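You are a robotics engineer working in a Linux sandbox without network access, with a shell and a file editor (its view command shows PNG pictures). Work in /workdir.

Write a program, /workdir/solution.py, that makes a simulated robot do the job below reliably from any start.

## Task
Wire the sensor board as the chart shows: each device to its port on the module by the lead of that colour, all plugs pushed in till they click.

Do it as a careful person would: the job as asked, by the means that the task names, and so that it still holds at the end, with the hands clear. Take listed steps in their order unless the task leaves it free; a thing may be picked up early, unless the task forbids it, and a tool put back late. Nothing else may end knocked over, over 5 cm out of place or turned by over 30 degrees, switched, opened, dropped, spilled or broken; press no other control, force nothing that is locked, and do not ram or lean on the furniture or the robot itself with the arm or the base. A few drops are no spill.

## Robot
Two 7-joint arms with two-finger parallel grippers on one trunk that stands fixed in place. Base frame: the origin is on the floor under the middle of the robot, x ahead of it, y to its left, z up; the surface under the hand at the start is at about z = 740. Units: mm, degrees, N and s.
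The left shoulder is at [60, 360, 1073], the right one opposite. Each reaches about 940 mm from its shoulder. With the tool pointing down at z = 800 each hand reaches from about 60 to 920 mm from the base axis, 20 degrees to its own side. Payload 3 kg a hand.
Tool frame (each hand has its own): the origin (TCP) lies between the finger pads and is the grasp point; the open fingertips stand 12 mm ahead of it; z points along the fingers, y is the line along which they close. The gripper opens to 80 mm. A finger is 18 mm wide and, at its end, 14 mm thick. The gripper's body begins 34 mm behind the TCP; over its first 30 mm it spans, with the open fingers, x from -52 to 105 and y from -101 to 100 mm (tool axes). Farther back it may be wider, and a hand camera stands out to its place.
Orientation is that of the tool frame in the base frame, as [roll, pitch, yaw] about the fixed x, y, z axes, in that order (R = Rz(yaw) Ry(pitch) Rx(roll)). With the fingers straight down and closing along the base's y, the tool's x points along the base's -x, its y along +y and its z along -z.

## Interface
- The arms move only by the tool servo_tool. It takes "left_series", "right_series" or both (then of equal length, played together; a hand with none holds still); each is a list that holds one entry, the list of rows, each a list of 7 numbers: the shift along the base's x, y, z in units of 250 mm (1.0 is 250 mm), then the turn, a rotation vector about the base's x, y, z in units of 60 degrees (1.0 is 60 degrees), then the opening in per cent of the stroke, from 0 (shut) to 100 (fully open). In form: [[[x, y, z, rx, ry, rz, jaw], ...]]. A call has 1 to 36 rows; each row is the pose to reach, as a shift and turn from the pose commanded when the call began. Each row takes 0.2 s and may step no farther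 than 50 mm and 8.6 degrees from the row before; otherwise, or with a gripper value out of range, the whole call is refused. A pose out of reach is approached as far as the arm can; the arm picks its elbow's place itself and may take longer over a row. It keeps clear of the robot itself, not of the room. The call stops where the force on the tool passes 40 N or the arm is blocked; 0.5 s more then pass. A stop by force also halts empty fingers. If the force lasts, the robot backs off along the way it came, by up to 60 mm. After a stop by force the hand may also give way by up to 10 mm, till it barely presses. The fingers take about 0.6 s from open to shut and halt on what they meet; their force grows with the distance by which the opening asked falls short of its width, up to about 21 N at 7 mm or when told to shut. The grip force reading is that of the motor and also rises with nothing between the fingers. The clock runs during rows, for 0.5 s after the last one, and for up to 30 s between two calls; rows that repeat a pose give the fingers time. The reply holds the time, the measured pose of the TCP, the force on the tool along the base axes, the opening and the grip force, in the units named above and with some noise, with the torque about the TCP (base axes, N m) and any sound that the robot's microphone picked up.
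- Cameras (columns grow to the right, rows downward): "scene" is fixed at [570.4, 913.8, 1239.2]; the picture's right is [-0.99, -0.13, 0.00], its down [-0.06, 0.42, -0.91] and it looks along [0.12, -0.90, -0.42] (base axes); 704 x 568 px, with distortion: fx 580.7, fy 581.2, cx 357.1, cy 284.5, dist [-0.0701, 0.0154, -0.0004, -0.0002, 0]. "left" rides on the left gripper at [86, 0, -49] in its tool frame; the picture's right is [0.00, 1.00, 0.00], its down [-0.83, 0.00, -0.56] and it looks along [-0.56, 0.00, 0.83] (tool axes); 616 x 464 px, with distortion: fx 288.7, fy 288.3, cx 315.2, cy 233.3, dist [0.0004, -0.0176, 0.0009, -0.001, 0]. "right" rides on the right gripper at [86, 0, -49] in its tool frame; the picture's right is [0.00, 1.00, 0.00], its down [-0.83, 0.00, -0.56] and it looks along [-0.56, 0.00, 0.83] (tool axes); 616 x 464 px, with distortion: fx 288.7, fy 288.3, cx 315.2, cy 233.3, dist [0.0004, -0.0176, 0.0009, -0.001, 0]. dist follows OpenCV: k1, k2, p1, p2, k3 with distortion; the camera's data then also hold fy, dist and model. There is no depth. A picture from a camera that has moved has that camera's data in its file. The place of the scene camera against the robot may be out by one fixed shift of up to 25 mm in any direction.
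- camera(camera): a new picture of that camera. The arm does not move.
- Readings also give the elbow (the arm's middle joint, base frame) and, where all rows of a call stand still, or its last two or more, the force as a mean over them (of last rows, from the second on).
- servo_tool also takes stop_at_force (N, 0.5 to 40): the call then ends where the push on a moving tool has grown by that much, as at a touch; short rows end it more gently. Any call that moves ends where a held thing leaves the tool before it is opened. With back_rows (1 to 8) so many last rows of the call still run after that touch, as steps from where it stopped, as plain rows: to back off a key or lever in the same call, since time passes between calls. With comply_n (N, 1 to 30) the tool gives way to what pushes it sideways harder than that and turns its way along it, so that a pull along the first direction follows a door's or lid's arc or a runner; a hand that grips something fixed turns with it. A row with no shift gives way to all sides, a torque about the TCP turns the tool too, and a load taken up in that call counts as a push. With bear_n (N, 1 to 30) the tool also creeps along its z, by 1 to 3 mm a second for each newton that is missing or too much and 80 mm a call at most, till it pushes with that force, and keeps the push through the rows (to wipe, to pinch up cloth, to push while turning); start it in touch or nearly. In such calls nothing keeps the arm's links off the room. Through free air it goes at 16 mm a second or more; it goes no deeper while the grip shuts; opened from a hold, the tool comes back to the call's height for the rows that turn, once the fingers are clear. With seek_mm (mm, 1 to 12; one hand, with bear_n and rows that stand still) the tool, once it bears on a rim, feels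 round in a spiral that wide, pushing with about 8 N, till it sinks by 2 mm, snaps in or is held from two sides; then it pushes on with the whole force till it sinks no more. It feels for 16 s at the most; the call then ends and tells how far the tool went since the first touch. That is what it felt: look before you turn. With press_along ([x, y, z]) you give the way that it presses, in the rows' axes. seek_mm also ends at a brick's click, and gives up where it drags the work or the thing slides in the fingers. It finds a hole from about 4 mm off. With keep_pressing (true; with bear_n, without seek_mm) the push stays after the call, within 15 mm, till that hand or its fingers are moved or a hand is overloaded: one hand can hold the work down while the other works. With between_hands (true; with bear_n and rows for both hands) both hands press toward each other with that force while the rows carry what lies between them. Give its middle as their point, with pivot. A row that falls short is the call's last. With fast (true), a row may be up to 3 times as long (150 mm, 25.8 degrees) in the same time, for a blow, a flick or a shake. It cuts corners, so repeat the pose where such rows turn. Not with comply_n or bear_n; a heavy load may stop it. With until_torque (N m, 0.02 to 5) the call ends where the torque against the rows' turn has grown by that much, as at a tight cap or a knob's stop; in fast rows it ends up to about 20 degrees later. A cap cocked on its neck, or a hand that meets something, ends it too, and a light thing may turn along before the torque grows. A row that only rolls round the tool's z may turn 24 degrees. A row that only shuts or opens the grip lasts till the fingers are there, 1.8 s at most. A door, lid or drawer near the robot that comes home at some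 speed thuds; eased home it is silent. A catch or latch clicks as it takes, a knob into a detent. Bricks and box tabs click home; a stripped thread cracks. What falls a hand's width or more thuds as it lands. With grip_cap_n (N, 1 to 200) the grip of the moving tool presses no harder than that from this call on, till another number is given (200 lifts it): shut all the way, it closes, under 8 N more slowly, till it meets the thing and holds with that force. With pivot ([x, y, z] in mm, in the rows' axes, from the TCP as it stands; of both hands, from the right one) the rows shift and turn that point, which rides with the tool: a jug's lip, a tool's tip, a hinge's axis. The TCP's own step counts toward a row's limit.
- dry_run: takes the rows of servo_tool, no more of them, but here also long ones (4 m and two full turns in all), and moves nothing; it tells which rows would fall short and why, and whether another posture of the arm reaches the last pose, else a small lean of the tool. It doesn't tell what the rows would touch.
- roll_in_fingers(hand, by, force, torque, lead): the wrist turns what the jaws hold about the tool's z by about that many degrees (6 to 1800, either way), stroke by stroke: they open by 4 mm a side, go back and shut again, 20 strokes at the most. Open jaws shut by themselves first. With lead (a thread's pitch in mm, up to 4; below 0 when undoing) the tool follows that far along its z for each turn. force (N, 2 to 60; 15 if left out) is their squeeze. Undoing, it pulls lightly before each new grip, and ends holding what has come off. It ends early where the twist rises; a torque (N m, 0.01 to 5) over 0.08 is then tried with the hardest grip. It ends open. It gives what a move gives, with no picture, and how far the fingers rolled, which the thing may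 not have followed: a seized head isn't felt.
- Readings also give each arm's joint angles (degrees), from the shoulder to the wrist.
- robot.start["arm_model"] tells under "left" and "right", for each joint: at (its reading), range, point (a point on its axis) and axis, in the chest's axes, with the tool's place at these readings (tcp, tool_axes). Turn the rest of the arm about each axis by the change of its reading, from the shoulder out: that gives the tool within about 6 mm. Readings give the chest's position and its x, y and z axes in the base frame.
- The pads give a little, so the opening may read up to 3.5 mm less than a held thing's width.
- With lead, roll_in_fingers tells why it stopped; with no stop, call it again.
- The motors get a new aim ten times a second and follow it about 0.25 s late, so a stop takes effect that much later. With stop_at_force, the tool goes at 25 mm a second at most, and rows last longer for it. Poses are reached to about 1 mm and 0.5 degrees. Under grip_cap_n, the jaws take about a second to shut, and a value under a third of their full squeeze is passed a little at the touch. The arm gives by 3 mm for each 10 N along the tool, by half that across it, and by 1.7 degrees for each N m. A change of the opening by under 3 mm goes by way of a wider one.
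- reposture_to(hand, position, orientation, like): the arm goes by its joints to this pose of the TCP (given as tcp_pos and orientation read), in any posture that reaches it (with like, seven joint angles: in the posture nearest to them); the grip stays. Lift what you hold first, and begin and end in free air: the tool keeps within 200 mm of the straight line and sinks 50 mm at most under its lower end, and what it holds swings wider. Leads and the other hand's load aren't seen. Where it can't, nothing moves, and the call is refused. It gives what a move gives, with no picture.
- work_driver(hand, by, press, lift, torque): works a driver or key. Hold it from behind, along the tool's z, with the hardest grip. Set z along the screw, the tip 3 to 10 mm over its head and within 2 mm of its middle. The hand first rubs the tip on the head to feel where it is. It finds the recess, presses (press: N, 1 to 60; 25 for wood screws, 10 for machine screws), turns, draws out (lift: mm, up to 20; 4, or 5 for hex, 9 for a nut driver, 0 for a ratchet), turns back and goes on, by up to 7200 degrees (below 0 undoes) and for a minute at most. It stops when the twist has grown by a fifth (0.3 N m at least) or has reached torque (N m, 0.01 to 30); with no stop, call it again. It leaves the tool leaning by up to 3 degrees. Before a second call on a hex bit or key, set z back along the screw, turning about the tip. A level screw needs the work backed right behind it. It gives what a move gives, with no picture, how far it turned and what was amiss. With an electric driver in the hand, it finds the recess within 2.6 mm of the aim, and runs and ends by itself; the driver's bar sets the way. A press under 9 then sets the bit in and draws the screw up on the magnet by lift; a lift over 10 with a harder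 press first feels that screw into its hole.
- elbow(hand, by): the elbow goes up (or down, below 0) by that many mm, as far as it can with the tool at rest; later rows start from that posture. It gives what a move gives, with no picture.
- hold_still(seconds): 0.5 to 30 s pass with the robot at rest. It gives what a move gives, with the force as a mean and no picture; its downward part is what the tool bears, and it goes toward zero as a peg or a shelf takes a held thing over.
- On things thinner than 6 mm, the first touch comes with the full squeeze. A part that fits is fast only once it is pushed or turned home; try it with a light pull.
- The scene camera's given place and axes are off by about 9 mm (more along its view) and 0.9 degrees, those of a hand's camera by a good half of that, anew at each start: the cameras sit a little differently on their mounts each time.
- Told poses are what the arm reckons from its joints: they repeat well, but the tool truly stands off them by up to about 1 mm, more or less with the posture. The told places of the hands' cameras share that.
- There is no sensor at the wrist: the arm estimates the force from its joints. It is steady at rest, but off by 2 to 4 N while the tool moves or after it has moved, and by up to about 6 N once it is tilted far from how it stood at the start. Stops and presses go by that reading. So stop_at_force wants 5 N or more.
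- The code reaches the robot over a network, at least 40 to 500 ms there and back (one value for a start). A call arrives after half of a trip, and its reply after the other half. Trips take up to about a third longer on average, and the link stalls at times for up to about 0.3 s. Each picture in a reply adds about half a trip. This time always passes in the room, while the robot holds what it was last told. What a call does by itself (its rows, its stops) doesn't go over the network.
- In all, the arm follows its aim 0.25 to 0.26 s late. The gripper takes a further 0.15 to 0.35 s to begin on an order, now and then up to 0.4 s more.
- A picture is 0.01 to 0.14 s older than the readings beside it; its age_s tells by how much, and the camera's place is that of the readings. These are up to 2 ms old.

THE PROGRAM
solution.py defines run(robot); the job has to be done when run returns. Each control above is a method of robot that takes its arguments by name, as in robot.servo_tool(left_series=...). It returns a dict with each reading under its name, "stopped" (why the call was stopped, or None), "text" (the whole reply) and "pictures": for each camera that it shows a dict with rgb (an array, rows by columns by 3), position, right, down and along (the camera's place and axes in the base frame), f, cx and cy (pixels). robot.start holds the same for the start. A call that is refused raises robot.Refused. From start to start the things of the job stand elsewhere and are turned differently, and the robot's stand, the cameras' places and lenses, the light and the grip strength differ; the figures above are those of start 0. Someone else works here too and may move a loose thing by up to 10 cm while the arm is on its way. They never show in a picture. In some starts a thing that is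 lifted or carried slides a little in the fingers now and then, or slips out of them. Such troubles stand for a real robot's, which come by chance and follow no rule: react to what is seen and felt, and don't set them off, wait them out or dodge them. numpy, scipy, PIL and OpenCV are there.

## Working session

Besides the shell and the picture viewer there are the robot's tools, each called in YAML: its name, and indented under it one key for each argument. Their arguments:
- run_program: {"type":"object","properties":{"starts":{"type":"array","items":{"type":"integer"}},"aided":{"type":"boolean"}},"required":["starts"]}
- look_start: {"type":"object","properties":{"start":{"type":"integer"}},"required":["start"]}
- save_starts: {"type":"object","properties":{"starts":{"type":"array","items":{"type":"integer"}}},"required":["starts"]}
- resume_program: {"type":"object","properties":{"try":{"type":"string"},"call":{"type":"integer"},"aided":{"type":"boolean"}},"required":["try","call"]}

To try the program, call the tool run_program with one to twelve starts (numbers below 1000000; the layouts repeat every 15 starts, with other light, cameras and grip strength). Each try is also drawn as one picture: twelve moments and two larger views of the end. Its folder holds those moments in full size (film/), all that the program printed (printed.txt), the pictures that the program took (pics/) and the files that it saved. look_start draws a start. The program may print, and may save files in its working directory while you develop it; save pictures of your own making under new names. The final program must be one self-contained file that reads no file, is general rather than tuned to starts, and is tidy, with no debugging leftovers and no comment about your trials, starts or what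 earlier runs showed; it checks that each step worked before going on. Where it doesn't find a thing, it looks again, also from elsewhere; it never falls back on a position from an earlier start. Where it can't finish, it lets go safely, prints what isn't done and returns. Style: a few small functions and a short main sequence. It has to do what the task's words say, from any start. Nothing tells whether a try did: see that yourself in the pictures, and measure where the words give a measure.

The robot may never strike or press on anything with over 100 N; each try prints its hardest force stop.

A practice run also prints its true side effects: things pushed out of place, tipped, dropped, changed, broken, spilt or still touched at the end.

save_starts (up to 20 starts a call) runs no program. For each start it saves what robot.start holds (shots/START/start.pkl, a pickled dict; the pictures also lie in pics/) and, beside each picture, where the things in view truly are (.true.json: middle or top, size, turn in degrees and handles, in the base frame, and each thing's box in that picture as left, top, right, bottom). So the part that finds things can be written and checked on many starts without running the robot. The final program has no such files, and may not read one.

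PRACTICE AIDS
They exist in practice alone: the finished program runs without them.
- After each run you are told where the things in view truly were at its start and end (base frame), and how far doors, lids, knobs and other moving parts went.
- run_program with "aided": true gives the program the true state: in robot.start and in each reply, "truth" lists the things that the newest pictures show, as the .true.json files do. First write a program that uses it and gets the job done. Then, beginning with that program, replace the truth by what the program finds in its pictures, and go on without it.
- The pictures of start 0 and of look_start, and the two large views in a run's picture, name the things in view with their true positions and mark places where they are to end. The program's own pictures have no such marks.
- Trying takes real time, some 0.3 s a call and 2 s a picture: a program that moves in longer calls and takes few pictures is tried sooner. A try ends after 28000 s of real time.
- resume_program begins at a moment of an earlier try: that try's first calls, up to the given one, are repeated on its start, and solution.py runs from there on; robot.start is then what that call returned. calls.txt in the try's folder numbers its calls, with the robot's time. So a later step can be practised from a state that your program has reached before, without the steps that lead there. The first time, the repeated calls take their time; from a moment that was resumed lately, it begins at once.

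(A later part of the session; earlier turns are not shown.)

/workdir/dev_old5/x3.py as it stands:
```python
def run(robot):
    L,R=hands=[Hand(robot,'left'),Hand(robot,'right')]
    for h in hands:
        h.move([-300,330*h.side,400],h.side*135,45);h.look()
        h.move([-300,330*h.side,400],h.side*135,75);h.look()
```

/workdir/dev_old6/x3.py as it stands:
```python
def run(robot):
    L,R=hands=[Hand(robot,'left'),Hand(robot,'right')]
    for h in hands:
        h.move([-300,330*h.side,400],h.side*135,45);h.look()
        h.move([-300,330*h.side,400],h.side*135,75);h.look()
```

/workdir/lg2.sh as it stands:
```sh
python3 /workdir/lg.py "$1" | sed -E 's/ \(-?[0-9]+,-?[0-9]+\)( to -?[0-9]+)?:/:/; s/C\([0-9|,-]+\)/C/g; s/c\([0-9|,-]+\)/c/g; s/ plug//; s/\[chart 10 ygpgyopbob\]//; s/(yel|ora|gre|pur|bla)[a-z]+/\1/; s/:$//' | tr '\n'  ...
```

run_program:
  starts: [120,121,122,123,124,125,126,127,129,131,132,134]

```text
start 120: the program ran to its end; ended at 1045 s after 490 calls; force stops 0; side effects: none; picture: runs/030_start120/film.png
truly, at the start (base frame, mm): yellow lead middle [762.0, 215.0, 743.0]; yellow plug middle [797.0, 444.0, 747.0], turned 158.0 degrees; yellow plug middle [708.0, -11.0, 747.0], turned 155.0 degrees; green lead middle [557.0, 108.0, 743.0]; green plug middle [560.0, 340.0, 747.0], turned 166.0 degrees; green plug middle [553.0, -124.0, 747.0], turned 165.0 degrees; purple lead middle [758.0, 74.0, 744.0]; purple plug middle [727.0, 304.0, 747.0], turned 13.0 degrees; purple plug middle [756.0, -158.0, 747.0], turned 179.0 degrees; orange lead middle [601.0, 20.0, 743.0]; orange plug middle [601.0, 252.0, 747.0], turned 155.0 degrees; orange plug middle [599.0, -213.0, 747.0], turned 167.0 degrees; black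 lead middle [647.0, 84.0, 743.0]; black plug middle [660.0, 316.0, 747.0], turned 164.0 degrees; black plug middle [633.0, -148.0, 747.0], turned 162.0 degrees
truly, at the end (base frame, mm): yellow lead middle [647.0, 247.0, 765.0]; yellow plug middle [747.0, 375.0, 791.0], turned 91.0 degrees; yellow plug middle [747.0, 108.0, 790.0], turned 88.0 degrees; green lead middle [632.0, 210.0, 760.0]; green plug middle [747.0, 303.0, 789.0], turned 55.0 degrees; green plug middle [747.0, 150.0, 790.0], turned 124.0 degrees; purple lead middle [639.0, 106.0, 765.0]; purple plug middle [748.0, 231.0, 790.0], turned -90.0 degrees; purple plug middle [747.0, -18.0, 790.0], turned -90.0 degrees; orange lead middle [634.0, -40.0, 762.0]; orange plug middle [747.0, 66.0, 789.0], turned -46.0 degrees; orange plug middle [747.0, -145.0, 790.0], turned 86.0 degrees; black lead middle [629.0, -145.0, 764.0]; black plug middle [747.0, -60.0, 790.0], turned 102.0 degrees; black plug middle [747.0, -220.0, 790.0], turned -41.0 degrees

start 121: the program ran to its end; ended at 935 s after 417 calls; force stops 0; side effects: none; picture: runs/030_start121/film.png
truly, at the start (base frame, mm): yellow lead middle [740.0, 16.0, 743.0]; yellow plug middle [736.0, 248.0, 747.0], turned 156.0 degrees; yellow plug middle [742.0, -217.0, 747.0], turned 168.0 degrees; green lead middle [615.0, 198.0, 744.0]; green plug middle [672.0, 422.0, 747.0], turned 151.0 degrees; green plug middle [543.0, -23.0, 747.0], turned -180.0 degrees; purple lead middle [629.0, 122.0, 744.0]; purple plug middle [617.0, 353.0, 747.0], turned 5.0 degrees; purple plug middle [626.0, -111.0, 747.0], turned -179.0 degrees; orange lead middle [586.0, 23.0, 743.0]; orange plug middle [588.0, 254.0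, 747.0], turned 141.0 degrees; orange plug middle [594.0, -210.0, 747.0], turned 163.0 degrees; black lead middle [698.0, 123.0, 743.0]; black plug middle [721.0, 355.0, 747.0], turned 162.0 degrees; black plug middle [674.0, -108.0, 747.0], turned 160.0 degrees; thumb nut middle [610.0, -495.0, 753.0], turned -90.0 degrees
truly, at the end (base frame, mm): yellow lead middle [643.0, 242.0, 771.0]; yellow plug middle [748.0, 375.0, 790.0], turned -91.0 degrees; yellow plug middle [747.0, 108.0, 790.0], turned -90.0 degrees; green lead middle [628.0, 221.0, 763.0]; green plug middle [747.0, 302.0, 790.0], turned -90.0 degrees; green plug middle [747.0, 150.0, 789.0], turned -93.0 degrees; purple lead middle [642.0, 109.0, 765.0]; purple plug middle [748.0, 231.0, 790.0], turned 90.0 degrees; purple plug middle [747.0, -18.0, 789.0], turned 87.0 degrees; orange lead middle [634.0, -45.0, 764.0]; orange plug middle [747.0, 65.0, 790.0], turned 98.0 degrees; orange plug middle [747.0, -145.0, 790.0], turned 128.0 degrees; black lead middle [629.0, -146.0, 762.0]; black plug middle [747.0, -61.0, 790.0], turned 66.0 degrees; black plug middle [747.0, -220.0, 790.0], turned 73.0 degrees

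start 122: the program ran to its end; ended at 908 s after 416 calls; force stops 0; side effects: none; picture: runs/030_start122/film.png
truly, at the start (base frame, mm): yellow lead middle [726.0, 205.0, 743.0]; yellow plug middle [753.0, 436.0, 747.0], turned 142.0 degrees; yellow plug middle [698.0, -26.0, 747.0], turned 162.0 degrees; green lead middle [556.0, 81.0, 743.0]; green plug middle [557.0, 313.0, 747.0], turned 166.0 degrees; green plug middle [553.0, -152.0, 747.0], turned 166.0 degrees; purple lead middle [613.0, 108.0, 743.0]; purple plug middle [605.0, 341.0, 747.0], turned 146.0 degrees; purple plug middle [617.0, -124.0, 747.0], turned 168.0 degrees; orange lead middle [575.0, -27.0, 743.0]; orange plug middle [573.0, 206.0, 747.0], turned 149.0 degrees; orange plug middle [567.0, -259.0, 747.0], turned 158.0 degrees; black lead middle [749.0, 70.0, 743.0]; black plug middle [754.0, 303.0, 747.0], turned 166.0 degrees; black plug middle [744.0, -162.0, 747.0], turned 164.0 degrees
truly, at the end (base frame, mm): yellow lead middle [641.0, 241.0, 771.0]; yellow plug middle [748.0, 375.0, 790.0], turned -89.0 degrees; yellow plug middle [747.0, 108.0, 791.0], turned -84.0 degrees; green lead middle [628.0, 232.0, 764.0]; green plug middle [748.0, 303.0, 790.0], turned -85.0 degrees; green plug middle [747.0, 150.0, 790.0], turned -91.0 degrees; purple lead middle [639.0, 108.0, 767.0]; purple plug middle [747.0, 231.0, 790.0], turned -61.0 degrees; purple plug middle [747.0, -18.0, 790.0], turned -152.0 degrees; orange lead middle [634.0, -42.0, 761.0]; orange plug middle [747.0, 66.0, 789.0], turned 40.0 degrees; orange plug middle [747.0, -145.0, 790.0], turned 90.0 degrees; black lead middle [629.0, -145.0, 763.0]; black plug middle [747.0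, -61.0, 790.0], turned 101.0 degrees; black plug middle [747.0, -220.0, 789.0], turned -157.0 degrees

start 123: the program ran to its end; ended at 885 s after 389 calls; force stops 0; side effects: none; picture: runs/030_start123/film.png
truly, at the start (base frame, mm): yellow lead middle [718.0, 119.0, 745.0]; yellow plug middle [749.0, 339.0, 747.0], turned -179.0 degrees; yellow plug middle [574.0, -32.0, 748.0], turned -77.0 degrees; green lead middle [550.0, 85.0, 743.0]; green plug middle [541.0, 318.0, 747.0], turned 168.0 degrees; green plug middle [556.0, -147.0, 747.0], turned 170.0 degrees; purple lead middle [639.0, 111.0, 743.0]; purple plug middle [640.0, 344.0, 747.0], turned 149.0 degrees; purple plug middle [636.0, -121.0, 747.0], turned 168.0 degrees; orange lead middle [595.0, 27.0, 743.0]; orange plug middle [591.0, 259.0, 747.0], turned 153.0 degrees; orange plug middle [598.0, -206.0, 747.0], turned 170.0 degrees; black lead middle [731.0, -34.0, 743.0]; black plug middle [723.0, 199.0, 747.0], turned 165.0 degrees; black plug middle [737.0, -266.0, 747.0], turned 165.0 degrees
truly, at the end (base frame, mm): yellow lead middle [643.0, 242.0, 769.0]; yellow plug middle [748.0, 108.0, 790.0], turned -92.0 degrees; yellow plug middle [747.0, 374.0, 791.0], turned -62.0 degrees; green lead middle [629.0, 226.0, 763.0]; green plug middle [747.0, 303.0, 790.0], turned -178.0 degrees; green plug middle [748.0, 150.0, 790.0], turned 69.0 degrees; purple lead middle [640.0, 106.0, 765.0]; purple plug middle [747.0, 230.0, 790.0], turned 72.0 degrees; purple plug middle [747.0, -18.0, 790.0], turned -4.0 degrees; orange lead middle [634.0, -39.0, 762.0]; orange plug middle [747.0, 65.0, 790.0], turned 126.0 degrees; orange plug middle [747.0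, -145.0, 790.0], turned 104.0 degrees; black lead middle [629.0, -146.0, 763.0]; black plug middle [747.0, -61.0, 789.0], turned 23.0 degrees; black plug middle [747.0, -220.0, 790.0], turned 147.0 degrees

start 124: the program ran to its end; ended at 918 s after 409 calls; force stops 1, the hardest at 40 N; side effects: none; picture: runs/030_start124/film.png
truly, at the start (base frame, mm): yellow lead middle [743.0, 58.0, 743.0]; yellow plug middle [754.0, 290.0, 747.0], turned 152.0 degrees; yellow plug middle [731.0, -175.0, 747.0], turned 165.0 degrees; green lead middle [545.0, 85.0, 743.0]; green plug middle [549.0, 317.0, 747.0], turned 166.0 degrees; green plug middle [539.0, -148.0, 747.0], turned 165.0 degrees; purple lead middle [637.0, 135.0, 743.0]; purple plug middle [653.0, 367.0, 747.0], turned 147.0 degrees; purple plug middle [619.0, -97.0, 747.0], turned 161.0 degrees; orange lead middle [639.0, -82.0, 743.0]; orange plug middle [657.0, 150.0, 747.0], turned 140.0 degrees; orange plug middle [630.0, -314.0, 747.0], turned 161.0 degrees; black lead middle [672.0, 21.0, 743.0]; black plug middle [671.0, 254.0, 747.0], turned 167.0 degrees; black plug middle [672.0, -211.0, 747.0], turned 166.0 degrees
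truly, at the end (base frame, mm): yellow lead middle [644.0, 240.0, 765.0]; yellow plug middle [748.0, 375.0, 790.0], turned -90.0 degrees; yellow plug middle [747.0, 108.0, 789.0], turned 154.0 degrees; green lead middle [628.0, 223.0, 763.0]; green plug middle [748.0, 303.0, 790.0], turned 96.0 degrees; green plug middle [747.0, 150.0, 789.0], turned -171.0 degrees; purple lead middle [640.0, 109.0, 764.0]; purple plug middle [748.0, 231.0, 790.0], turned -56.0 degrees; purple plug middle [747.0, -18.0, 790.0], turned 75.0 degrees; orange lead middle [634.0, -43.0, 763.0]; orange plug middle [748.0, 66.0, 790.0], turned 91.0 degrees; orange plug middle [747.0, -145.0, 790.0], turned 172.0 degrees; black lead middle [628.0, -143.0, 765.0]; black plug middle [747.0, -61.0, 790.0], turned 95.0 degrees; black plug middle [747.0, -221.0, 791.0], turned 75.0 degrees

start 125: the program ran to its end; ended at 936 s after 419 calls; force stops 0; side effects: none; picture: runs/030_start125/film.png
truly, at the start (base frame, mm): yellow lead middle [709.0, 5.0, 743.0]; yellow plug middle [710.0, 237.0, 747.0], turned 155.0 degrees; yellow plug middle [706.0, -228.0, 747.0], turned 167.0 degrees; green lead middle [674.0, 122.0, 743.0]; green plug middle [666.0, 354.0, 747.0], turned 169.0 degrees; green plug middle [681.0, -111.0, 747.0], turned 168.0 degrees; purple lead middle [742.0, 112.0, 743.0]; purple plug middle [724.0, 344.0, 747.0], turned 160.0 degrees; purple plug middle [759.0, -120.0, 747.0], turned 172.0 degrees; orange lead middle [600.0, 30.0, 743.0]; orange plug middle [596.0, 262.0, 747.0], turned 156.0 degrees; orange plug middle [602.0, -203.0, 747.0], turned 168.0 degrees; black lead middle [649.0, 28.0, 743.0]; black plug middle [661.0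, 260.0, 747.0], turned 164.0 degrees; black plug middle [636.0, -205.0, 747.0], turned 163.0 degrees
truly, at the end (base frame, mm): yellow lead middle [644.0, 242.0, 764.0]; yellow plug middle [748.0, 374.0, 790.0], turned 98.0 degrees; yellow plug middle [747.0, 108.0, 790.0], turned 40.0 degrees; green lead middle [628.0, 232.0, 763.0]; green plug middle [748.0, 303.0, 790.0], turned -78.0 degrees; green plug middle [747.0, 150.0, 790.0], turned 104.0 degrees; purple lead middle [641.0, 106.0, 760.0]; purple plug middle [748.0, 231.0, 790.0], turned -85.0 degrees; purple plug middle [747.0, -18.0, 789.0], turned 153.0 degrees; orange lead middle [634.0, -39.0, 764.0]; orange plug middle [748.0, 66.0, 790.0], turned 84.0 degrees; orange plug middle [747.0, -145.0, 790.0], turned 90.0 degrees; black lead middle [629.0, -146.0, 763.0]; black plug middle [747.0, -61.0, 790.0], turned 84.0 degrees; black plug middle [747.0, -220.0, 790.0], turned -150.0 degrees

start 126: the program ran to its end; ended at 1022 s after 465 calls; force stops 0; side effects: none; picture: runs/030_start126/film.png
truly, at the start (base frame, mm): yellow lead middle [716.0, 38.0, 743.0]; yellow plug middle [714.0, 271.0, 747.0], turned 147.0 degrees; yellow plug middle [726.0, -194.0, 747.0], turned 165.0 degrees; green lead middle [601.0, 160.0, 745.0]; green plug middle [576.0, 382.0, 747.0], turned 177.0 degrees; green plug middle [735.0, -5.0, 751.0], turned 55.0 degrees; purple lead middle [740.0, 153.0, 750.0]; purple plug middle [716.0, 384.0, 747.0], turned 5.0 degrees; purple plug middle [719.0, -74.0, 750.0], turned 172.0 degrees; orange lead middle [585.0, 26.0, 744.0]; orange plug middle [660.0, 242.0, 747.0], turned 140.0 degrees; orange plug middle [566.0, -203.0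, 747.0], turned 175.0 degrees; black lead middle [736.0, -51.0, 744.0]; black plug middle [725.0, 181.0, 747.0], turned 177.0 degrees; black plug middle [757.0, -283.0, 747.0], turned 2.0 degrees
truly, at the end (base frame, mm): yellow lead middle [644.0, 242.0, 764.0]; yellow plug middle [747.0, 375.0, 790.0], turned -145.0 degrees; yellow plug middle [747.0, 108.0, 791.0], turned 59.0 degrees; green lead middle [630.0, 234.0, 765.0]; green plug middle [747.0, 303.0, 790.0], turned 89.0 degrees; green plug middle [747.0, 150.0, 790.0], turned 89.0 degrees; purple lead middle [640.0, 107.0, 766.0]; purple plug middle [748.0, 231.0, 790.0], turned -90.0 degrees; purple plug middle [747.0, -18.0, 790.0], turned -91.0 degrees; orange lead middle [634.0, -41.0, 763.0]; orange plug middle [747.0, 65.0, 790.0], turned 101.0 degrees; orange plug middle [747.0, -145.0, 790.0], turned 40.0 degrees; black lead middle [629.0, -145.0, 764.0]; black plug middle [747.0, -61.0, 790.0], turned 109.0 degrees; black plug middle [747.0, -220.0, 791.0], turned -10.0 degrees

start 127: the program ran to its end; ended at 792 s after 358 calls; force stops 0; side effects: none; picture: runs/030_start127/film.png
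truly, at the start (base frame, mm): yellow lead middle [714.0, 158.0, 743.0]; yellow plug middle [681.0, 388.0, 747.0], turned 163.0 degrees; yellow plug middle [746.0, -72.0, 747.0], turned 176.0 degrees; green lead middle [573.0, 137.0, 743.0]; green plug middle [594.0, 368.0, 747.0], turned 162.0 degrees; green plug middle [550.0, -95.0, 747.0], turned 160.0 degrees; purple lead middle [639.0, 134.0, 743.0]; purple plug middle [633.0, 367.0, 747.0], turned 157.0 degrees; purple plug middle [643.0, -98.0, 747.0], turned 169.0 degrees; orange lead middle [599.0, -62.0, 743.0]; orange plug middle [609.0, 171.0, 747.0], turned 153.0 degrees; orange plug middle [587.0, -294.0, 747.0], turned 165.0 degrees; black lead middle [763.0, -33.0, 743.0]; black plug middle [750.0, 199.0, 747.0], turned 170.0 degrees; black plug middle [775.0, -265.0, 747.0], turned 169.0 degrees
truly, at the end (base frame, mm): yellow lead middle [644.0, 242.0, 762.0]; yellow plug middle [748.0, 375.0, 790.0], turned -69.0 degrees; yellow plug middle [747.0, 108.0, 790.0], turned 83.0 degrees; green lead middle [627.0, 227.0, 766.0]; green plug middle [748.0, 303.0, 790.0], turned -90.0 degrees; green plug middle [747.0, 150.0, 790.0], turned 106.0 degrees; purple lead middle [639.0, 106.0, 768.0]; purple plug middle [748.0, 230.0, 790.0], turned 80.0 degrees; purple plug middle [747.0, -18.0, 790.0], turned 86.0 degrees; orange lead middle [635.0, -43.0, 762.0]; orange plug middle [747.0, 65.0, 790.0], turned 124.0 degrees; orange plug middle [747.0, -145.0, 790.0], turned 101.0 degrees; black lead middle [765.0, -30.0, 743.0]; black plug middle [755.0, 202.0, 748.0], turned 25.0 degrees; black plug middle [779.0, -262.0, 748.0], turned 180.0 degrees
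Not done (no loose lead can be found or reached); leads not wired: black

start 129: the program ran to its end; ended at 921 s after 392 calls; force stops 0; side effects: none; picture: runs/030_start129/film.png
truly, at the start (base frame, mm): yellow lead middle [757.0, 5.0, 743.0]; yellow plug middle [755.0, 238.0, 747.0], turned 156.0 degrees; yellow plug middle [758.0, -227.0, 747.0], turned 168.0 degrees; green lead middle [559.0, 155.0, 743.0]; green plug middle [549.0, 388.0, 747.0], turned 169.0 degrees; green plug middle [567.0, -77.0, 747.0], turned 168.0 degrees; purple lead middle [648.0, 130.0, 743.0]; purple plug middle [673.0, 361.0, 747.0], turned 145.0 degrees; purple plug middle [620.0, -101.0, 747.0], turned 159.0 degrees; orange lead middle [590.0, -53.0, 743.0]; orange plug middle [587.0, 180.0, 747.0], turned 146.0 degrees; orange plug middle [591.0, -285.0, 747.0], turned 168.0 degrees; black lead middle [634.0, 150.0, 745.0]; black plug middle [616.0, 381.0, 747.0], turned -2.0 degrees; black plug middle [678.0, -78.0, 747.0], turned -165.0 degrees
truly, at the end (base frame, mm): yellow lead middle [644.0, 241.0, 762.0]; yellow plug middle [747.0, 375.0, 790.0], turned -3.0 degrees; yellow plug middle [747.0, 108.0, 790.0], turned 112.0 degrees; green lead middle [628.0, 232.0, 762.0]; green plug middle [747.0, 303.0, 789.0], turned -8.0 degrees; green plug middle [747.0, 150.0, 790.0], turned 95.0 degrees; purple lead middle [639.0, 106.0, 766.0]; purple plug middle [747.0, 231.0, 790.0], turned -76.0 degrees; purple plug middle [747.0, -18.0, 790.0], turned 67.0 degrees; orange lead middle [635.0, -40.0, 761.0]; orange plug middle [747.0, 66.0, 790.0], turned -16.0 degrees; orange plug middle [747.0, -145.0, 790.0], turned -102.0 degrees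; black lead middle [628.0, -142.0, 763.0]; black plug middle [747.0, -60.0, 790.0], turned 3.0 degrees; black plug middle [747.0, -220.0, 789.0], turned 132.0 degrees

start 131: the program ran to its end; ended at 935 s after 425 calls; force stops 0; side effects: none; picture: runs/030_start131/film.png
truly, at the start (base frame, mm): yellow lead middle [717.0, -15.0, 745.0]; yellow plug middle [740.0, 214.0, 747.0], turned 171.0 degrees; yellow plug middle [717.0, -244.0, 747.0], turned -6.0 degrees; green lead middle [559.0, 85.0, 743.0]; green plug middle [562.0, 317.0, 747.0], turned 167.0 degrees; green plug middle [556.0, -148.0, 747.0], turned 165.0 degrees; purple lead middle [721.0, 204.0, 745.0]; purple plug middle [688.0, 434.0, 747.0], turned 50.0 degrees; purple plug middle [756.0, -26.0, 747.0], turned -68.0 degrees; orange lead middle [580.0, -4.0, 743.0]; orange plug middle [590.0, 228.0, 747.0], turned 153.0 degrees; orange plug middle [569.0, -236.0, 747.0], turned 165.0 degrees; black lead middle [709.0, -89.0, 743.0]; black plug middle [758.0, 134.0, 747.0], turned 169.0 degrees; black plug middle [659.0, -314.0, 747.0], turned 164.0 degrees
truly, at the end (base frame, mm): yellow lead middle [644.0, 242.0, 764.0]; yellow plug middle [748.0, 375.0, 790.0], turned -90.0 degrees; yellow plug middle [747.0, 108.0, 790.0], turned -89.0 degrees; green lead middle [628.0, 232.0, 764.0]; green plug middle [748.0, 303.0, 790.0], turned 179.0 degrees; green plug middle [747.0, 150.0, 790.0], turned 88.0 degrees; purple lead middle [643.0, 108.0, 763.0]; purple plug middle [748.0, 230.0, 790.0], turned 90.0 degrees; purple plug middle [747.0, -18.0, 790.0], turned 90.0 degrees; orange lead middle [634.0, -44.0, 765.0]; orange plug middle [747.0,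 65.0, 791.0], turned 138.0 degrees; orange plug middle [747.0, -145.0, 790.0], turned 47.0 degrees; black lead middle [629.0, -146.0, 761.0]; black plug middle [747.0, -60.0, 790.0], turned 79.0 degrees; black plug middle [747.0, -220.0, 790.0], turned 93.0 degrees

start 132: the program ran to its end; ended at 1009 s after 402 calls; force stops 0; side effects: none; picture: runs/030_start132/film.png
truly, at the start (base frame, mm): yellow lead middle [705.0, 131.0, 743.0]; yellow plug middle [717.0, 363.0, 747.0], turned 152.0 degrees; yellow plug middle [691.0, -101.0, 747.0], turned 164.0 degrees; green lead middle [542.0, 97.0, 743.0]; green plug middle [539.0, 330.0, 747.0], turned 168.0 degrees; green plug middle [545.0, -135.0, 747.0], turned 167.0 degrees; purple lead middle [621.0, 112.0, 743.0]; purple plug middle [599.0, 344.0, 747.0], turned 161.0 degrees; purple plug middle [641.0, -120.0, 747.0], turned 173.0 degrees; orange lead middle [592.0, 31.0, 743.0]; orange plug middle [581.0, 264.0, 747.0], turned 158.0 degrees; orange plug middle [601.0, -201.0, 747.0], turned 170.0 degrees; black lead middle [724.0, -51.0, 743.0]; black plug middle [740.0, 181.0, 747.0], turned 163.0 degrees; black plug middle [706.0, -283.0, 747.0], turned 162.0 degrees
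truly, at the end (base frame, mm): yellow lead middle [644.0, 241.0, 763.0]; yellow plug middle [747.0, 375.0, 790.0], turned 88.0 degrees; yellow plug middle [747.0, 108.0, 790.0], turned 109.0 degrees; green lead middle [628.0, 224.0, 764.0]; green plug middle [747.0, 303.0, 790.0], turned 91.0 degrees; green plug middle [747.0, 150.0, 790.0], turned 122.0 degrees; purple lead middle [639.0, 109.0, 767.0]; purple plug middle [747.0, 231.0, 790.0], turned 107.0 degrees; purple plug middle [747.0, -17.0, 790.0], turned 102.0 degrees; orange lead middle [634.0, -46.0, 764.0]; orange plug middle [747.0, 66.0, 790.0], turned -89.0 degrees; orange plug middle [747.0, -145.0, 790.0], turned -101.0 degrees; black lead middle [629.0, -145.0, 763.0]; black plug middle [747.0, -60.0, 790.0], turned 89.0 degrees; black plug middle [747.0, -220.0, 790.0], turned 85.0 degrees

start 134: the program ran to its end; ended at 1018 s after 413 calls; force stops 0; side effects: none; picture: runs/030_start134/film.png
truly, at the start (base frame, mm): yellow lead middle [691.0, 188.0, 743.0]; yellow plug middle [691.0, 420.0, 747.0], turned 154.0 degrees; yellow plug middle [646.0, -37.0, 747.0], turned 134.0 degrees; green lead middle [572.0, 140.0, 743.0]; green plug middle [571.0, 372.0, 747.0], turned 167.0 degrees; green plug middle [572.0, -93.0, 747.0], turned 165.0 degrees; purple lead middle [731.0, 93.0, 743.0]; purple plug middle [758.0, 324.0, 747.0], turned 136.0 degrees; purple plug middle [701.0, -138.0, 747.0], turned 159.0 degrees; orange lead middle [584.0, -17.0, 743.0]; orange plug middle [584.0, 215.0, 747.0], turned 172.0 degrees; orange plug middle [583.0, -250.0, 747.0], turned 166.0 degrees; black lead middle [715.0, -24.0, 745.0]; black plug middle [609.0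, 164.0, 747.0], turned 51.0 degrees; black plug middle [717.0, -250.0, 747.0], turned 174.0 degrees
truly, at the end (base frame, mm): yellow lead middle [643.0, 243.0, 763.0]; yellow plug middle [747.0, 375.0, 789.0], turned -86.0 degrees; yellow plug middle [747.0, 108.0, 790.0], turned -92.0 degrees; green lead middle [629.0, 231.0, 770.0]; green plug middle [747.0, 303.0, 790.0], turned -89.0 degrees; green plug middle [747.0, 151.0, 790.0], turned -91.0 degrees; purple lead middle [639.0, 107.0, 765.0]; purple plug middle [747.0, 231.0, 790.0], turned 87.0 degrees; purple plug middle [747.0, -18.0, 790.0], turned 129.0 degrees; orange lead middle [635.0, -44.0, 761.0]; orange plug middle [747.0, 66.0, 790.0], turned 37.0 degrees; orange plug middle [747.0, -145.0, 790.0], turned -96.0 degrees; black lead middle [628.0, -140.0, 765.0]; black plug middle [747.0, -60.0, 791.0], turned -158.0 degrees; black plug middle [747.0, -220.0, 789.0], turned 139.0 degrees
```

```bash
cd /workdir; sh lg2.sh '030*'; cat pick.py dev/t29.py dev/t30.py; ls runs/030_start127 | tr '\n' ' '
```

```text
030_start120 |1 draw r gre|2 draw l ora|3 draw r bla|4 rake r pur|5 rake r yel|6 rake r yel|7 draw r pur|8 rake l yel|9 hold r gre: C R + FAR200l + FAR209r|10 rake l yel|11 rake l yel|12 rake l yel|13 rake l yel|14 hold l yel cable|15 hold l yel cable: C C + FAR332l + FAR341r|16 hold l ora: C + FAR380r +|17 hold r pur: C + FAR428l + FAR437r|18 hold r bla: C + FAR475r + FAR484l|19 DONE t1043
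030_start121 |1 draw l pur|2 draw r ora|3 rake r bla|4 draw r bla|5 rake r yel|6 hold l gre cable: C C R + FAR175l x181 + FAR187r|7 hold r yel: c c C R + FAR246l + FAR255r|8 hold l pur: C R + FAR294l + FAR303r|9 hold r bla: C + FAR340r + FAR350l|10 hold r ora: left365r|11 hold r ora: C + FAR402r + FAR412l|12 DONE t933
030_start122 |1 draw l gre|2 draw r ora|3 draw r pur|4 rake r yel|5 rake r bla|6 draw r bla|7 rake l yel|8 hold l gre: c c c C R + FAR210l + FAR219r|9 hold r yel: C R + FAR259l + FAR268r|10 hold r ora: C + FAR306r + FAR315l|11 hold r pur: C + FAR354l + FAR363r|12 hold r bla: C + FAR400r + FAR410l|13 DONE t907
030_start123 |1 draw l gre|2 draw r ora|3 draw r pur|4 rake r bla|5 rake l bla|6 rake l bla|7 rake r bla|8 hold r gre: C R + FAR182l + FAR191r|9 hold l yel: C R + FAR228l FAR231l + FAR240r|10 hold l ora: C + FAR277r + FAR287l|11 hold r pur: C R + FAR326l + FAR335r|12 hold r bla: C + FAR373r + FAR383l|13 DONE t883
030_start124 |1 draw l gre|2 draw r ora|3 draw l pur|4 rake l bla|5 draw l bla|6 rake r yel|7 rake r yel: passed144r|8 hold r yel: c c C R + FAR205l x211 + FAR212r FAR214r|9 hold r gre: C R + FAR254l x260 + FAR261r FAR263r|10 hold l pur: C R x299 + FAR300l FAR302l + FAR311r|11 hold r ora: C x345 + FAR346r FAR348r + FAR358l|12 hold l bla: C + FAR396r + FAR405l|13 DONE t918
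030_start125 |1 draw l ora|2 draw r bla|3 rake l gre|4 draw l gre|5 rake r yel|6 draw r yel|7 rake l pur|8 rake r pur|9 rake l pur|10 hold l pur: C + FAR213l + FAR222r|11 hold r yel: C + FAR261l + FAR270r|12 hold l ora: C + FAR308r + FAR317l|13 hold l gre: C R + FAR357l + FAR366r|14 hold r bla: C + FAR403r + FAR413l|15 DONE t934
030_start126 |1 draw r ora|2 draw l gre|3 draw r ora|4 rake l pur|5 rake l yel|6 draw l yel|7 rake r bla|8 draw r bla|9 rake l pur|10 rake l pur|11 hold r ora: C + FAR230r + FAR239l|12 rake r pur|13 rake r pur|14 hold r pur: C + FAR306l + FAR315r|15 hold l yel: C R + FAR355l + FAR364r|16 hold l gre: C R + FAR403l + FAR412r|17 hold r bla: C + FAR450r + FAR459l|18 DONE t1020
030_start127 |1 draw l gre|2 draw r ora|3 draw r pur|4 rake l yel|5 draw l yel|6 rake l bla|7 hold l yel: C R + FAR171l + FAR180r|8 hold r gre: c c C R + FAR238l + FAR247r|9 hold r ora: C + FAR285r + FAR294l|10 hold r pur: C R + FAR334l + FAR343r|11 none|11 none|11 none
030_start129 |1 draw l gre|2 draw r ora|3 draw l bla|4 draw r pur|5 rake r yel|6 rake r yel|7 hold r yel: C + FAR171l + FAR180r|8 hold r ora: C + FAR219r + FAR228l|9 hold l gre: C R + FAR269l + FAR278r|10 hold l bla: left291l|11 hold r pur: C R + FAR330l + FAR339r|12 hold l bla: C + FAR377r + FAR386l|13 DONE t919
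030_start131 |1 draw l gre|2 draw r ora|3 draw r bla|4 rake l pur|5 draw l pur|6 draw r bla|7 rake r yel|8 rake r yel|9 rake r yel|10 rake r yel|11 hold r yel: C + FAR220l + FAR229r|12 hold l pur: C R + FAR268l + FAR277r|13 hold l gre: C R + FAR316l + FAR325r|14 hold r bla: C + FAR362r + FAR372l|15 hold r ora: C + FAR411r + FAR420l|16 DONE t932
030_start132 |1 draw l gre|2 draw r ora|3 draw l pur|4 rake r yel|5 draw r yel|6 rake r bla|7 hold r yel: C + FAR171l + FAR180r|8 hold r ora: c C C + FAR241r + FAR251l|9 hold r gre: C R + FAR292l + FAR301r|10 hold l pur: C R + FAR340l + FAR349r|11 hold r bla: C + FAR386r + FAR396l|12 DONE t1006
030_start134 |1 draw l gre|2 draw r ora|3 draw l bla|4 rake r pur|5 draw r pur|6 rake l yel|7 hold l yel: C R + FAR172l x178 + FAR179r FAR181r|8 rake l bla|9 hold r ora: C + FAR232r + FAR242l|10 hold r pur: C + FAR281l + FAR290r|11 hold l gre cable: C C R + FAR351l + FAR360r|12 hold l bla: C + FAR398r + FAR407l|13 DONE t1015|
import cv2,numpy as np,sys,glob
sc=float(sys.argv[1]);cols=int(sys.argv[2]);fs=[]
for a in sys.argv[3:]:
    r,ns=a.split(':');fs+=[glob.glob('runs/*%s/d%02d_step.jpg'%(r,int(n)))[0] for n in ns.split(',')]
ims=[cv2.imread(f) for f in fs];h=max(i.shape[0] for i in ims);w=max(i.shape[1] for i in ims)
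ims=[np.pad(i,((0,h-i.shape[0]+3),(0,w-i.shape[1]+3),(0,0))) for i in ims];ims+=[ims[0]*0]*(-len(ims)%cols)
cv2.imwrite('v/b.png',cv2.resize(np.vstack([np.hstack(ims[k:k+cols]) for k in range(0,len(ims),cols)]),None,fx=sc,fy=sc,interpolation=cv2.INTER_AREA))
exec(open('dev/off.py').read())
import sys
ims=[]
for a in sys.argv[3:]:
    r,ns=a.split(':')
    for n in ns.split(','):
        H,B,V=load_layout(int(n)) if r=='L' else load_step(r,int(n))
        if r=='L':B.find_edges(V)
        S=Scene(H,B,V);t=time.time();s=S.next_step();ims.append(paint(S,s,'%s/%s %s'%(r[-2:],n,describe(s))))
print(time.time()-t);sheet(ims,'v/a.png',int(sys.argv[2]),float(sys.argv[1]))
exec(open('dev/off.py').read())
import sys
for a in sys.argv[1:]:
    r,ns=a.split(':')
    for n in ns.split(','):
        H,B,V=load_layout(int(n)) if r=='L' else load_step(r,int(n))
        if r=='L':B.find_edges(V)
        S=Scene(H,B,V);best={}
        for c in S.outlines:
            for cost,s in S.options(c):
                k=tuple(describe(s).split()[:3])
                if cost<best.get(k,(1e9,))[0]:best[k]=(cost,describe(s))
        print(r,n,'cov',{c[0]:int(S.covered(c)) for c in S.outlines});print('   '+' | '.join('%d %s'%(c,d[:d.index(')')+1]) for c,d in sorted(best.values())[:6]))
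c07_155.pkl c08_203.pkl c08_209.pkl c08_222.pkl c09_271.pkl c10_319.pkl calls.txt d01_step.jpg d02_step.jpg d03_step.jpg d04_step.jpg d05_step.jpg d06_step.jpg d07_step.jpg d08_step.jpg d09_step.jpg d10_step.jpg d11_step.jpg film film.png log.txt pics printed.txt s01.pkl s02.pkl s03.pkl s04.pkl s05.pkl s06.pkl s07.pkl s08.pkl s09.pkl s10.pkl s11.pkl solution.py 
```

```bash
cd /workdir && python3 pick.py 0.6 3 030_start127:1,4,6,7,8,11 && python3 dev/t30.py 030_start127:6,7,8,11; grep -n "STEP 6" -A14 runs/030_start127/log.txt | cut -c1-180
```

```text
030_start127 6 cov {'y': 0, 'o': 0, 'g': 0, 'p': 0, 'b': 0}
   1814 rake l black (-12,157) | 2046 rake r black (-12,145) | 3200 hold l green plug (-215,479) | 3200 hold l yellow plug (-175,479) | 3200 hold r green plug (-207,10) | 3200 hold r orange plug (-214,-326)
030_start127 7 cov {'y': 0, 'o': 0, 'g': 0, 'p': 0, 'b': 0}
   3200 hold l green plug (-216,478) | 3200 hold l yellow plug (-175,478) | 3200 hold r green plug (-206,9) | 3203 hold r orange plug (-213,-326) | 3204 hold r purple plug (-173,-327)
030_start127 8 cov {'o': 0, 'g': 0, 'p': 0, 'b': 0}
   3200 hold l green plug (-216,479) | 3200 hold r green plug (-207,9) | 3201 hold r orange plug (-214,-326) | 3202 hold r purple plug (-173,-327)
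030_start127 11 cov {'b': 0}
   
103:STEP 6 call 122 t225 rake l black (-12,157) +9 t45 to -37
104-  123 r [-214.9 -251.4  234.5] h-0 E1.5 F [0 3 0] g27.9 q [ -93   23  100  146  -83   23 -104]    
105-  124 l [-58.7 156.6 164.8] h-0 E1.0 F [-1 -1  0] g3.5 q [ -35   46   58  111  -91   38 -102]    
106-  126 l [-27.1 158.3 119.8] h0 E1.2 F [-1  0  2] g3.5 q [ -29   51   50  106 -119   35  -79]    
107-  127 l [-27.5 157.4  36.8] h0 E0.2 F [-1  0  1] g3.5 q [ -26   62   46  101 -130   37  -73]    
108-  128 l [-20.7 157.   31.3] h0 E21.6 F [-1 -2  1] g3.5 q [ -25   63   46   99 -129   36  -74] the force on the tool changed by as much as    
109-  129 l [-22.  157.2  18.9] h0 E8.1 F [ 0 -3  2] g3.5 q [ -24   64   45   98 -130   36  -73] the force on the tool changed by as much as    
110-  130 l [-21.2 157.4  19.2] h0 E0.9 F [-2 -4  0] g3.5 q [ -24   64   45   98 -131   36  -73]    
111-  131 l [-39.7 156.3  19.8] h-0 E1.0 F [ 0 -3  0] g3.5 q [ -25   62   45   99 -107   34  -92]    
112-  132 l [-54.6 157.3  45. ] h-0 E1.1 F [-1 -1 -1] g3.5 q [ -26   57   46  104 -106   34  -91]    
113-  133 l [-53.6 157.4 164.3] h-0 E1.2 F [-1 -2 -1] g3.5 q [ -34   45   56  110  -89   36 -103]    
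114-  134 both [-215.9  260.   235.5] h0 E1.0 g3.5 F[ 0 -1  1] [-215.9  -98.   235.3] h0 E2.2 g27.9 F[1 2 2]    
115-LOOK 7 call 136 
116-STEP 7 call 136 t246 hold l yellow plug (-175,478) h92 d427
117-  137 r [-214.2 -250.1  235.7] h0 E1.0 F [0 4 1] g27.9 q [ -93   22  100  146  -82   22 -105]    
```

View /workdir/v/b.png

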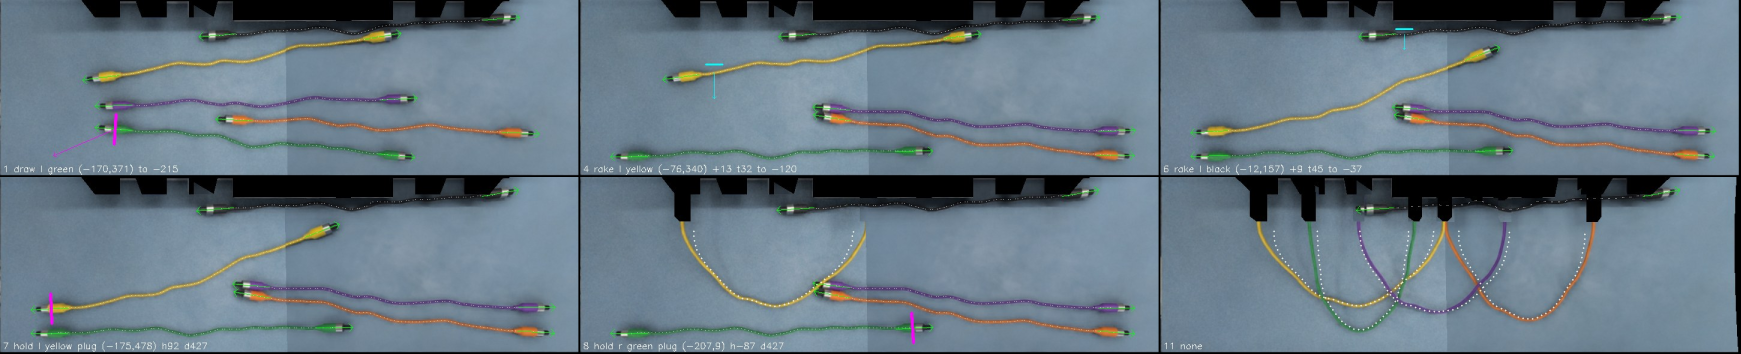

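```bash
cd /workdir && cat dev/t33.py; ls dev; cat dev/x3.py 2>/dev/null | head -50; grep -h "STEP.*rake" runs/02[568]_*/log.txt runs/030_*/log.txt | sed -E 's/.*\((-?[0-9]+),(-?[0-9]+)\) \+([0-9]+) t([0-9]+).*/\1 \2 \3 \4/' | awk '$1>-30' | sort -n | tail -40 | tr '\n' '|'
```

```text
import glob,re,numpy as np,pickle
np.set_printoptions(precision=1,suppress=True,linewidth=200)
for d in sorted(glob.glob('runs/02[568]*')):
    T={'l':[],'r':[]}
    for l in open(d+'/log.txt'):
        m=re.match(r'\s+\d+ ([lr]) \[\s*(\S+)\s+(\S+)\s+(\S+?)\s*\] h(\S+) E(\S+) .* g(2[12]\.\d).*changed by as much',l)
        if m and float(m[4])<24:T[m[1]].append([float(m[k]) for k in(2,3,4,6)])
    b,hs,_=pickle.load(open(d+'/s01.pkl','rb'))
    out=d[5:]+' z0 %.1f'%hs[0][0][2]
    for h in 'lr':
        a=np.array(T[h]).reshape(-1,4);e=a[:,3]-4   # height over the expected bench
        out+='  %s n%2d %s'%(h,len(a),np.percentile(e,[0,50,100]) if len(a) else '')
    print(out)
base.py
cal.pkl
dbg.py
e1.py
e2.py
e3.py
e4.py
e5.py
e6.py
e7.py
geo.py
kin.py
mounts.pkl
off.py
p1_see.py
p2_map.py
p3_hand.py
p4_plan.py
p5_act.py
t1.py
t10.py
t11.py
t12.py
t13.py
t14.py
t15.py
t16.py
t17.py
t18.py
t19.py
t2.py
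t20.py
t21.py
t22.py
t23.py
t24.py
t25.py
t26.py
t27.py
t28.py
t29.py
t3.py
t30.py
t31.py
t32.py
t33.py
t34.py
t35.py
t4.py
t5.py
t6.py
t7.py
t8.py
t9.py
v1.py
vis.py
x1.py
x2.py
x3.py
x4.py
x5.py
def _grab(hands, board, k):
    pair = board.pair(board.colours[k]);hand = hands[pair.index(k)];hands[1 - pair.index(k)].park()
    hand.opening = 28.0
    grip = board.sockets[k] + [SEATED - GRIP, 0, SAG]
    hand.move(grip + [-140, 0, 120], 0);hand.reach_posture()
    hand.move(grip + [-15, 0, 50], 0);hand.move(grip, pace=5, stop_at_force=8);hand.grip(0);hand.stay(3)
    return hand
def _say(tag,hand):
    r=hand.reply;print(tag,'x%.2f'%hand.position[0],'F',np.round(r[hand.name+'_force'],1),'g%.1f'%hand.gap,_heard(r))
def _see(hands,board,tag):
    v=overview(hands);board.inspect(v);print(tag,board.filled);keep('i'+tag,[_pack(w) for w in v])
def work(hands, board):
    while not board.filled:
        S=Scene(hands,board,overview(hands))
        cost,step=min((o for e in S.ends for o in e.holds if o[1].on_plug),key=lambda o:o[0]+300*S.covered(o[1].colour))
        board.tried.append(step);carry_out(hands,board,step)
    _see(hands,board,'seated')
    for k,fmax in zip(list(board.filled),(11,99)):
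        hand=_grab(hands,board,k);_say('grip',hand);p=hand.position;f0=hand.reply[hand.name+'_force'][0]
        for d in np.arange(1,14,1.0):
            hand.servo([[-1/250,0,0,0,0,0,0]]*3);_say('pull %d'%d,hand)
            if hand.reply[hand.name+'_force'][0]-f0>fmax or 'pop' in _heard(hand.reply):break
        let_go(hand);_see(hands,board,'pulled%d'%k)
        hand=_grab(hands,board,k);_say('grip',hand)
        hand.stay(10,bear_n=15,press_along=[1,0,0]);_say('push',hand)
        let_go(hand);_see(hands,board,'pushed%d'%k)
-27 -257 25 45|-27 -260 25 45|-26 -108 12 45|-24 194 12 45|-24 336 13 45|-23 -180 11 45|-23 -181 11 45|-23 -182 12 45|-23 343 19 45|-22 196 13 45|-21 -108 17 45|-20 -105 12 45|-20 196 14 45|-19 -100 11 45|-19 103 10 45|-18 -184 11 45|-18 -60 9 45|-18 100 9 45|-17 -257 19 45|-16 -108 15 45|-16 -266 19 45|-16 -39 8 45|-16 -86 11 45|-16 110 8 45|-15 -259 19 45|-14 -105 11 45|-14 -107 16 45|-14 -180 15 45|-13 -107 16 45|-12 157 9 45|-12 193 12 45|-11 149 7 45|-11 156 8 45|-6 -111 9 45|-6 -185 8 45|-6 335 9 45|-6 338 9 45|-6 339 8 45|-5 -110 9 45|-5 -180 8 45|
```

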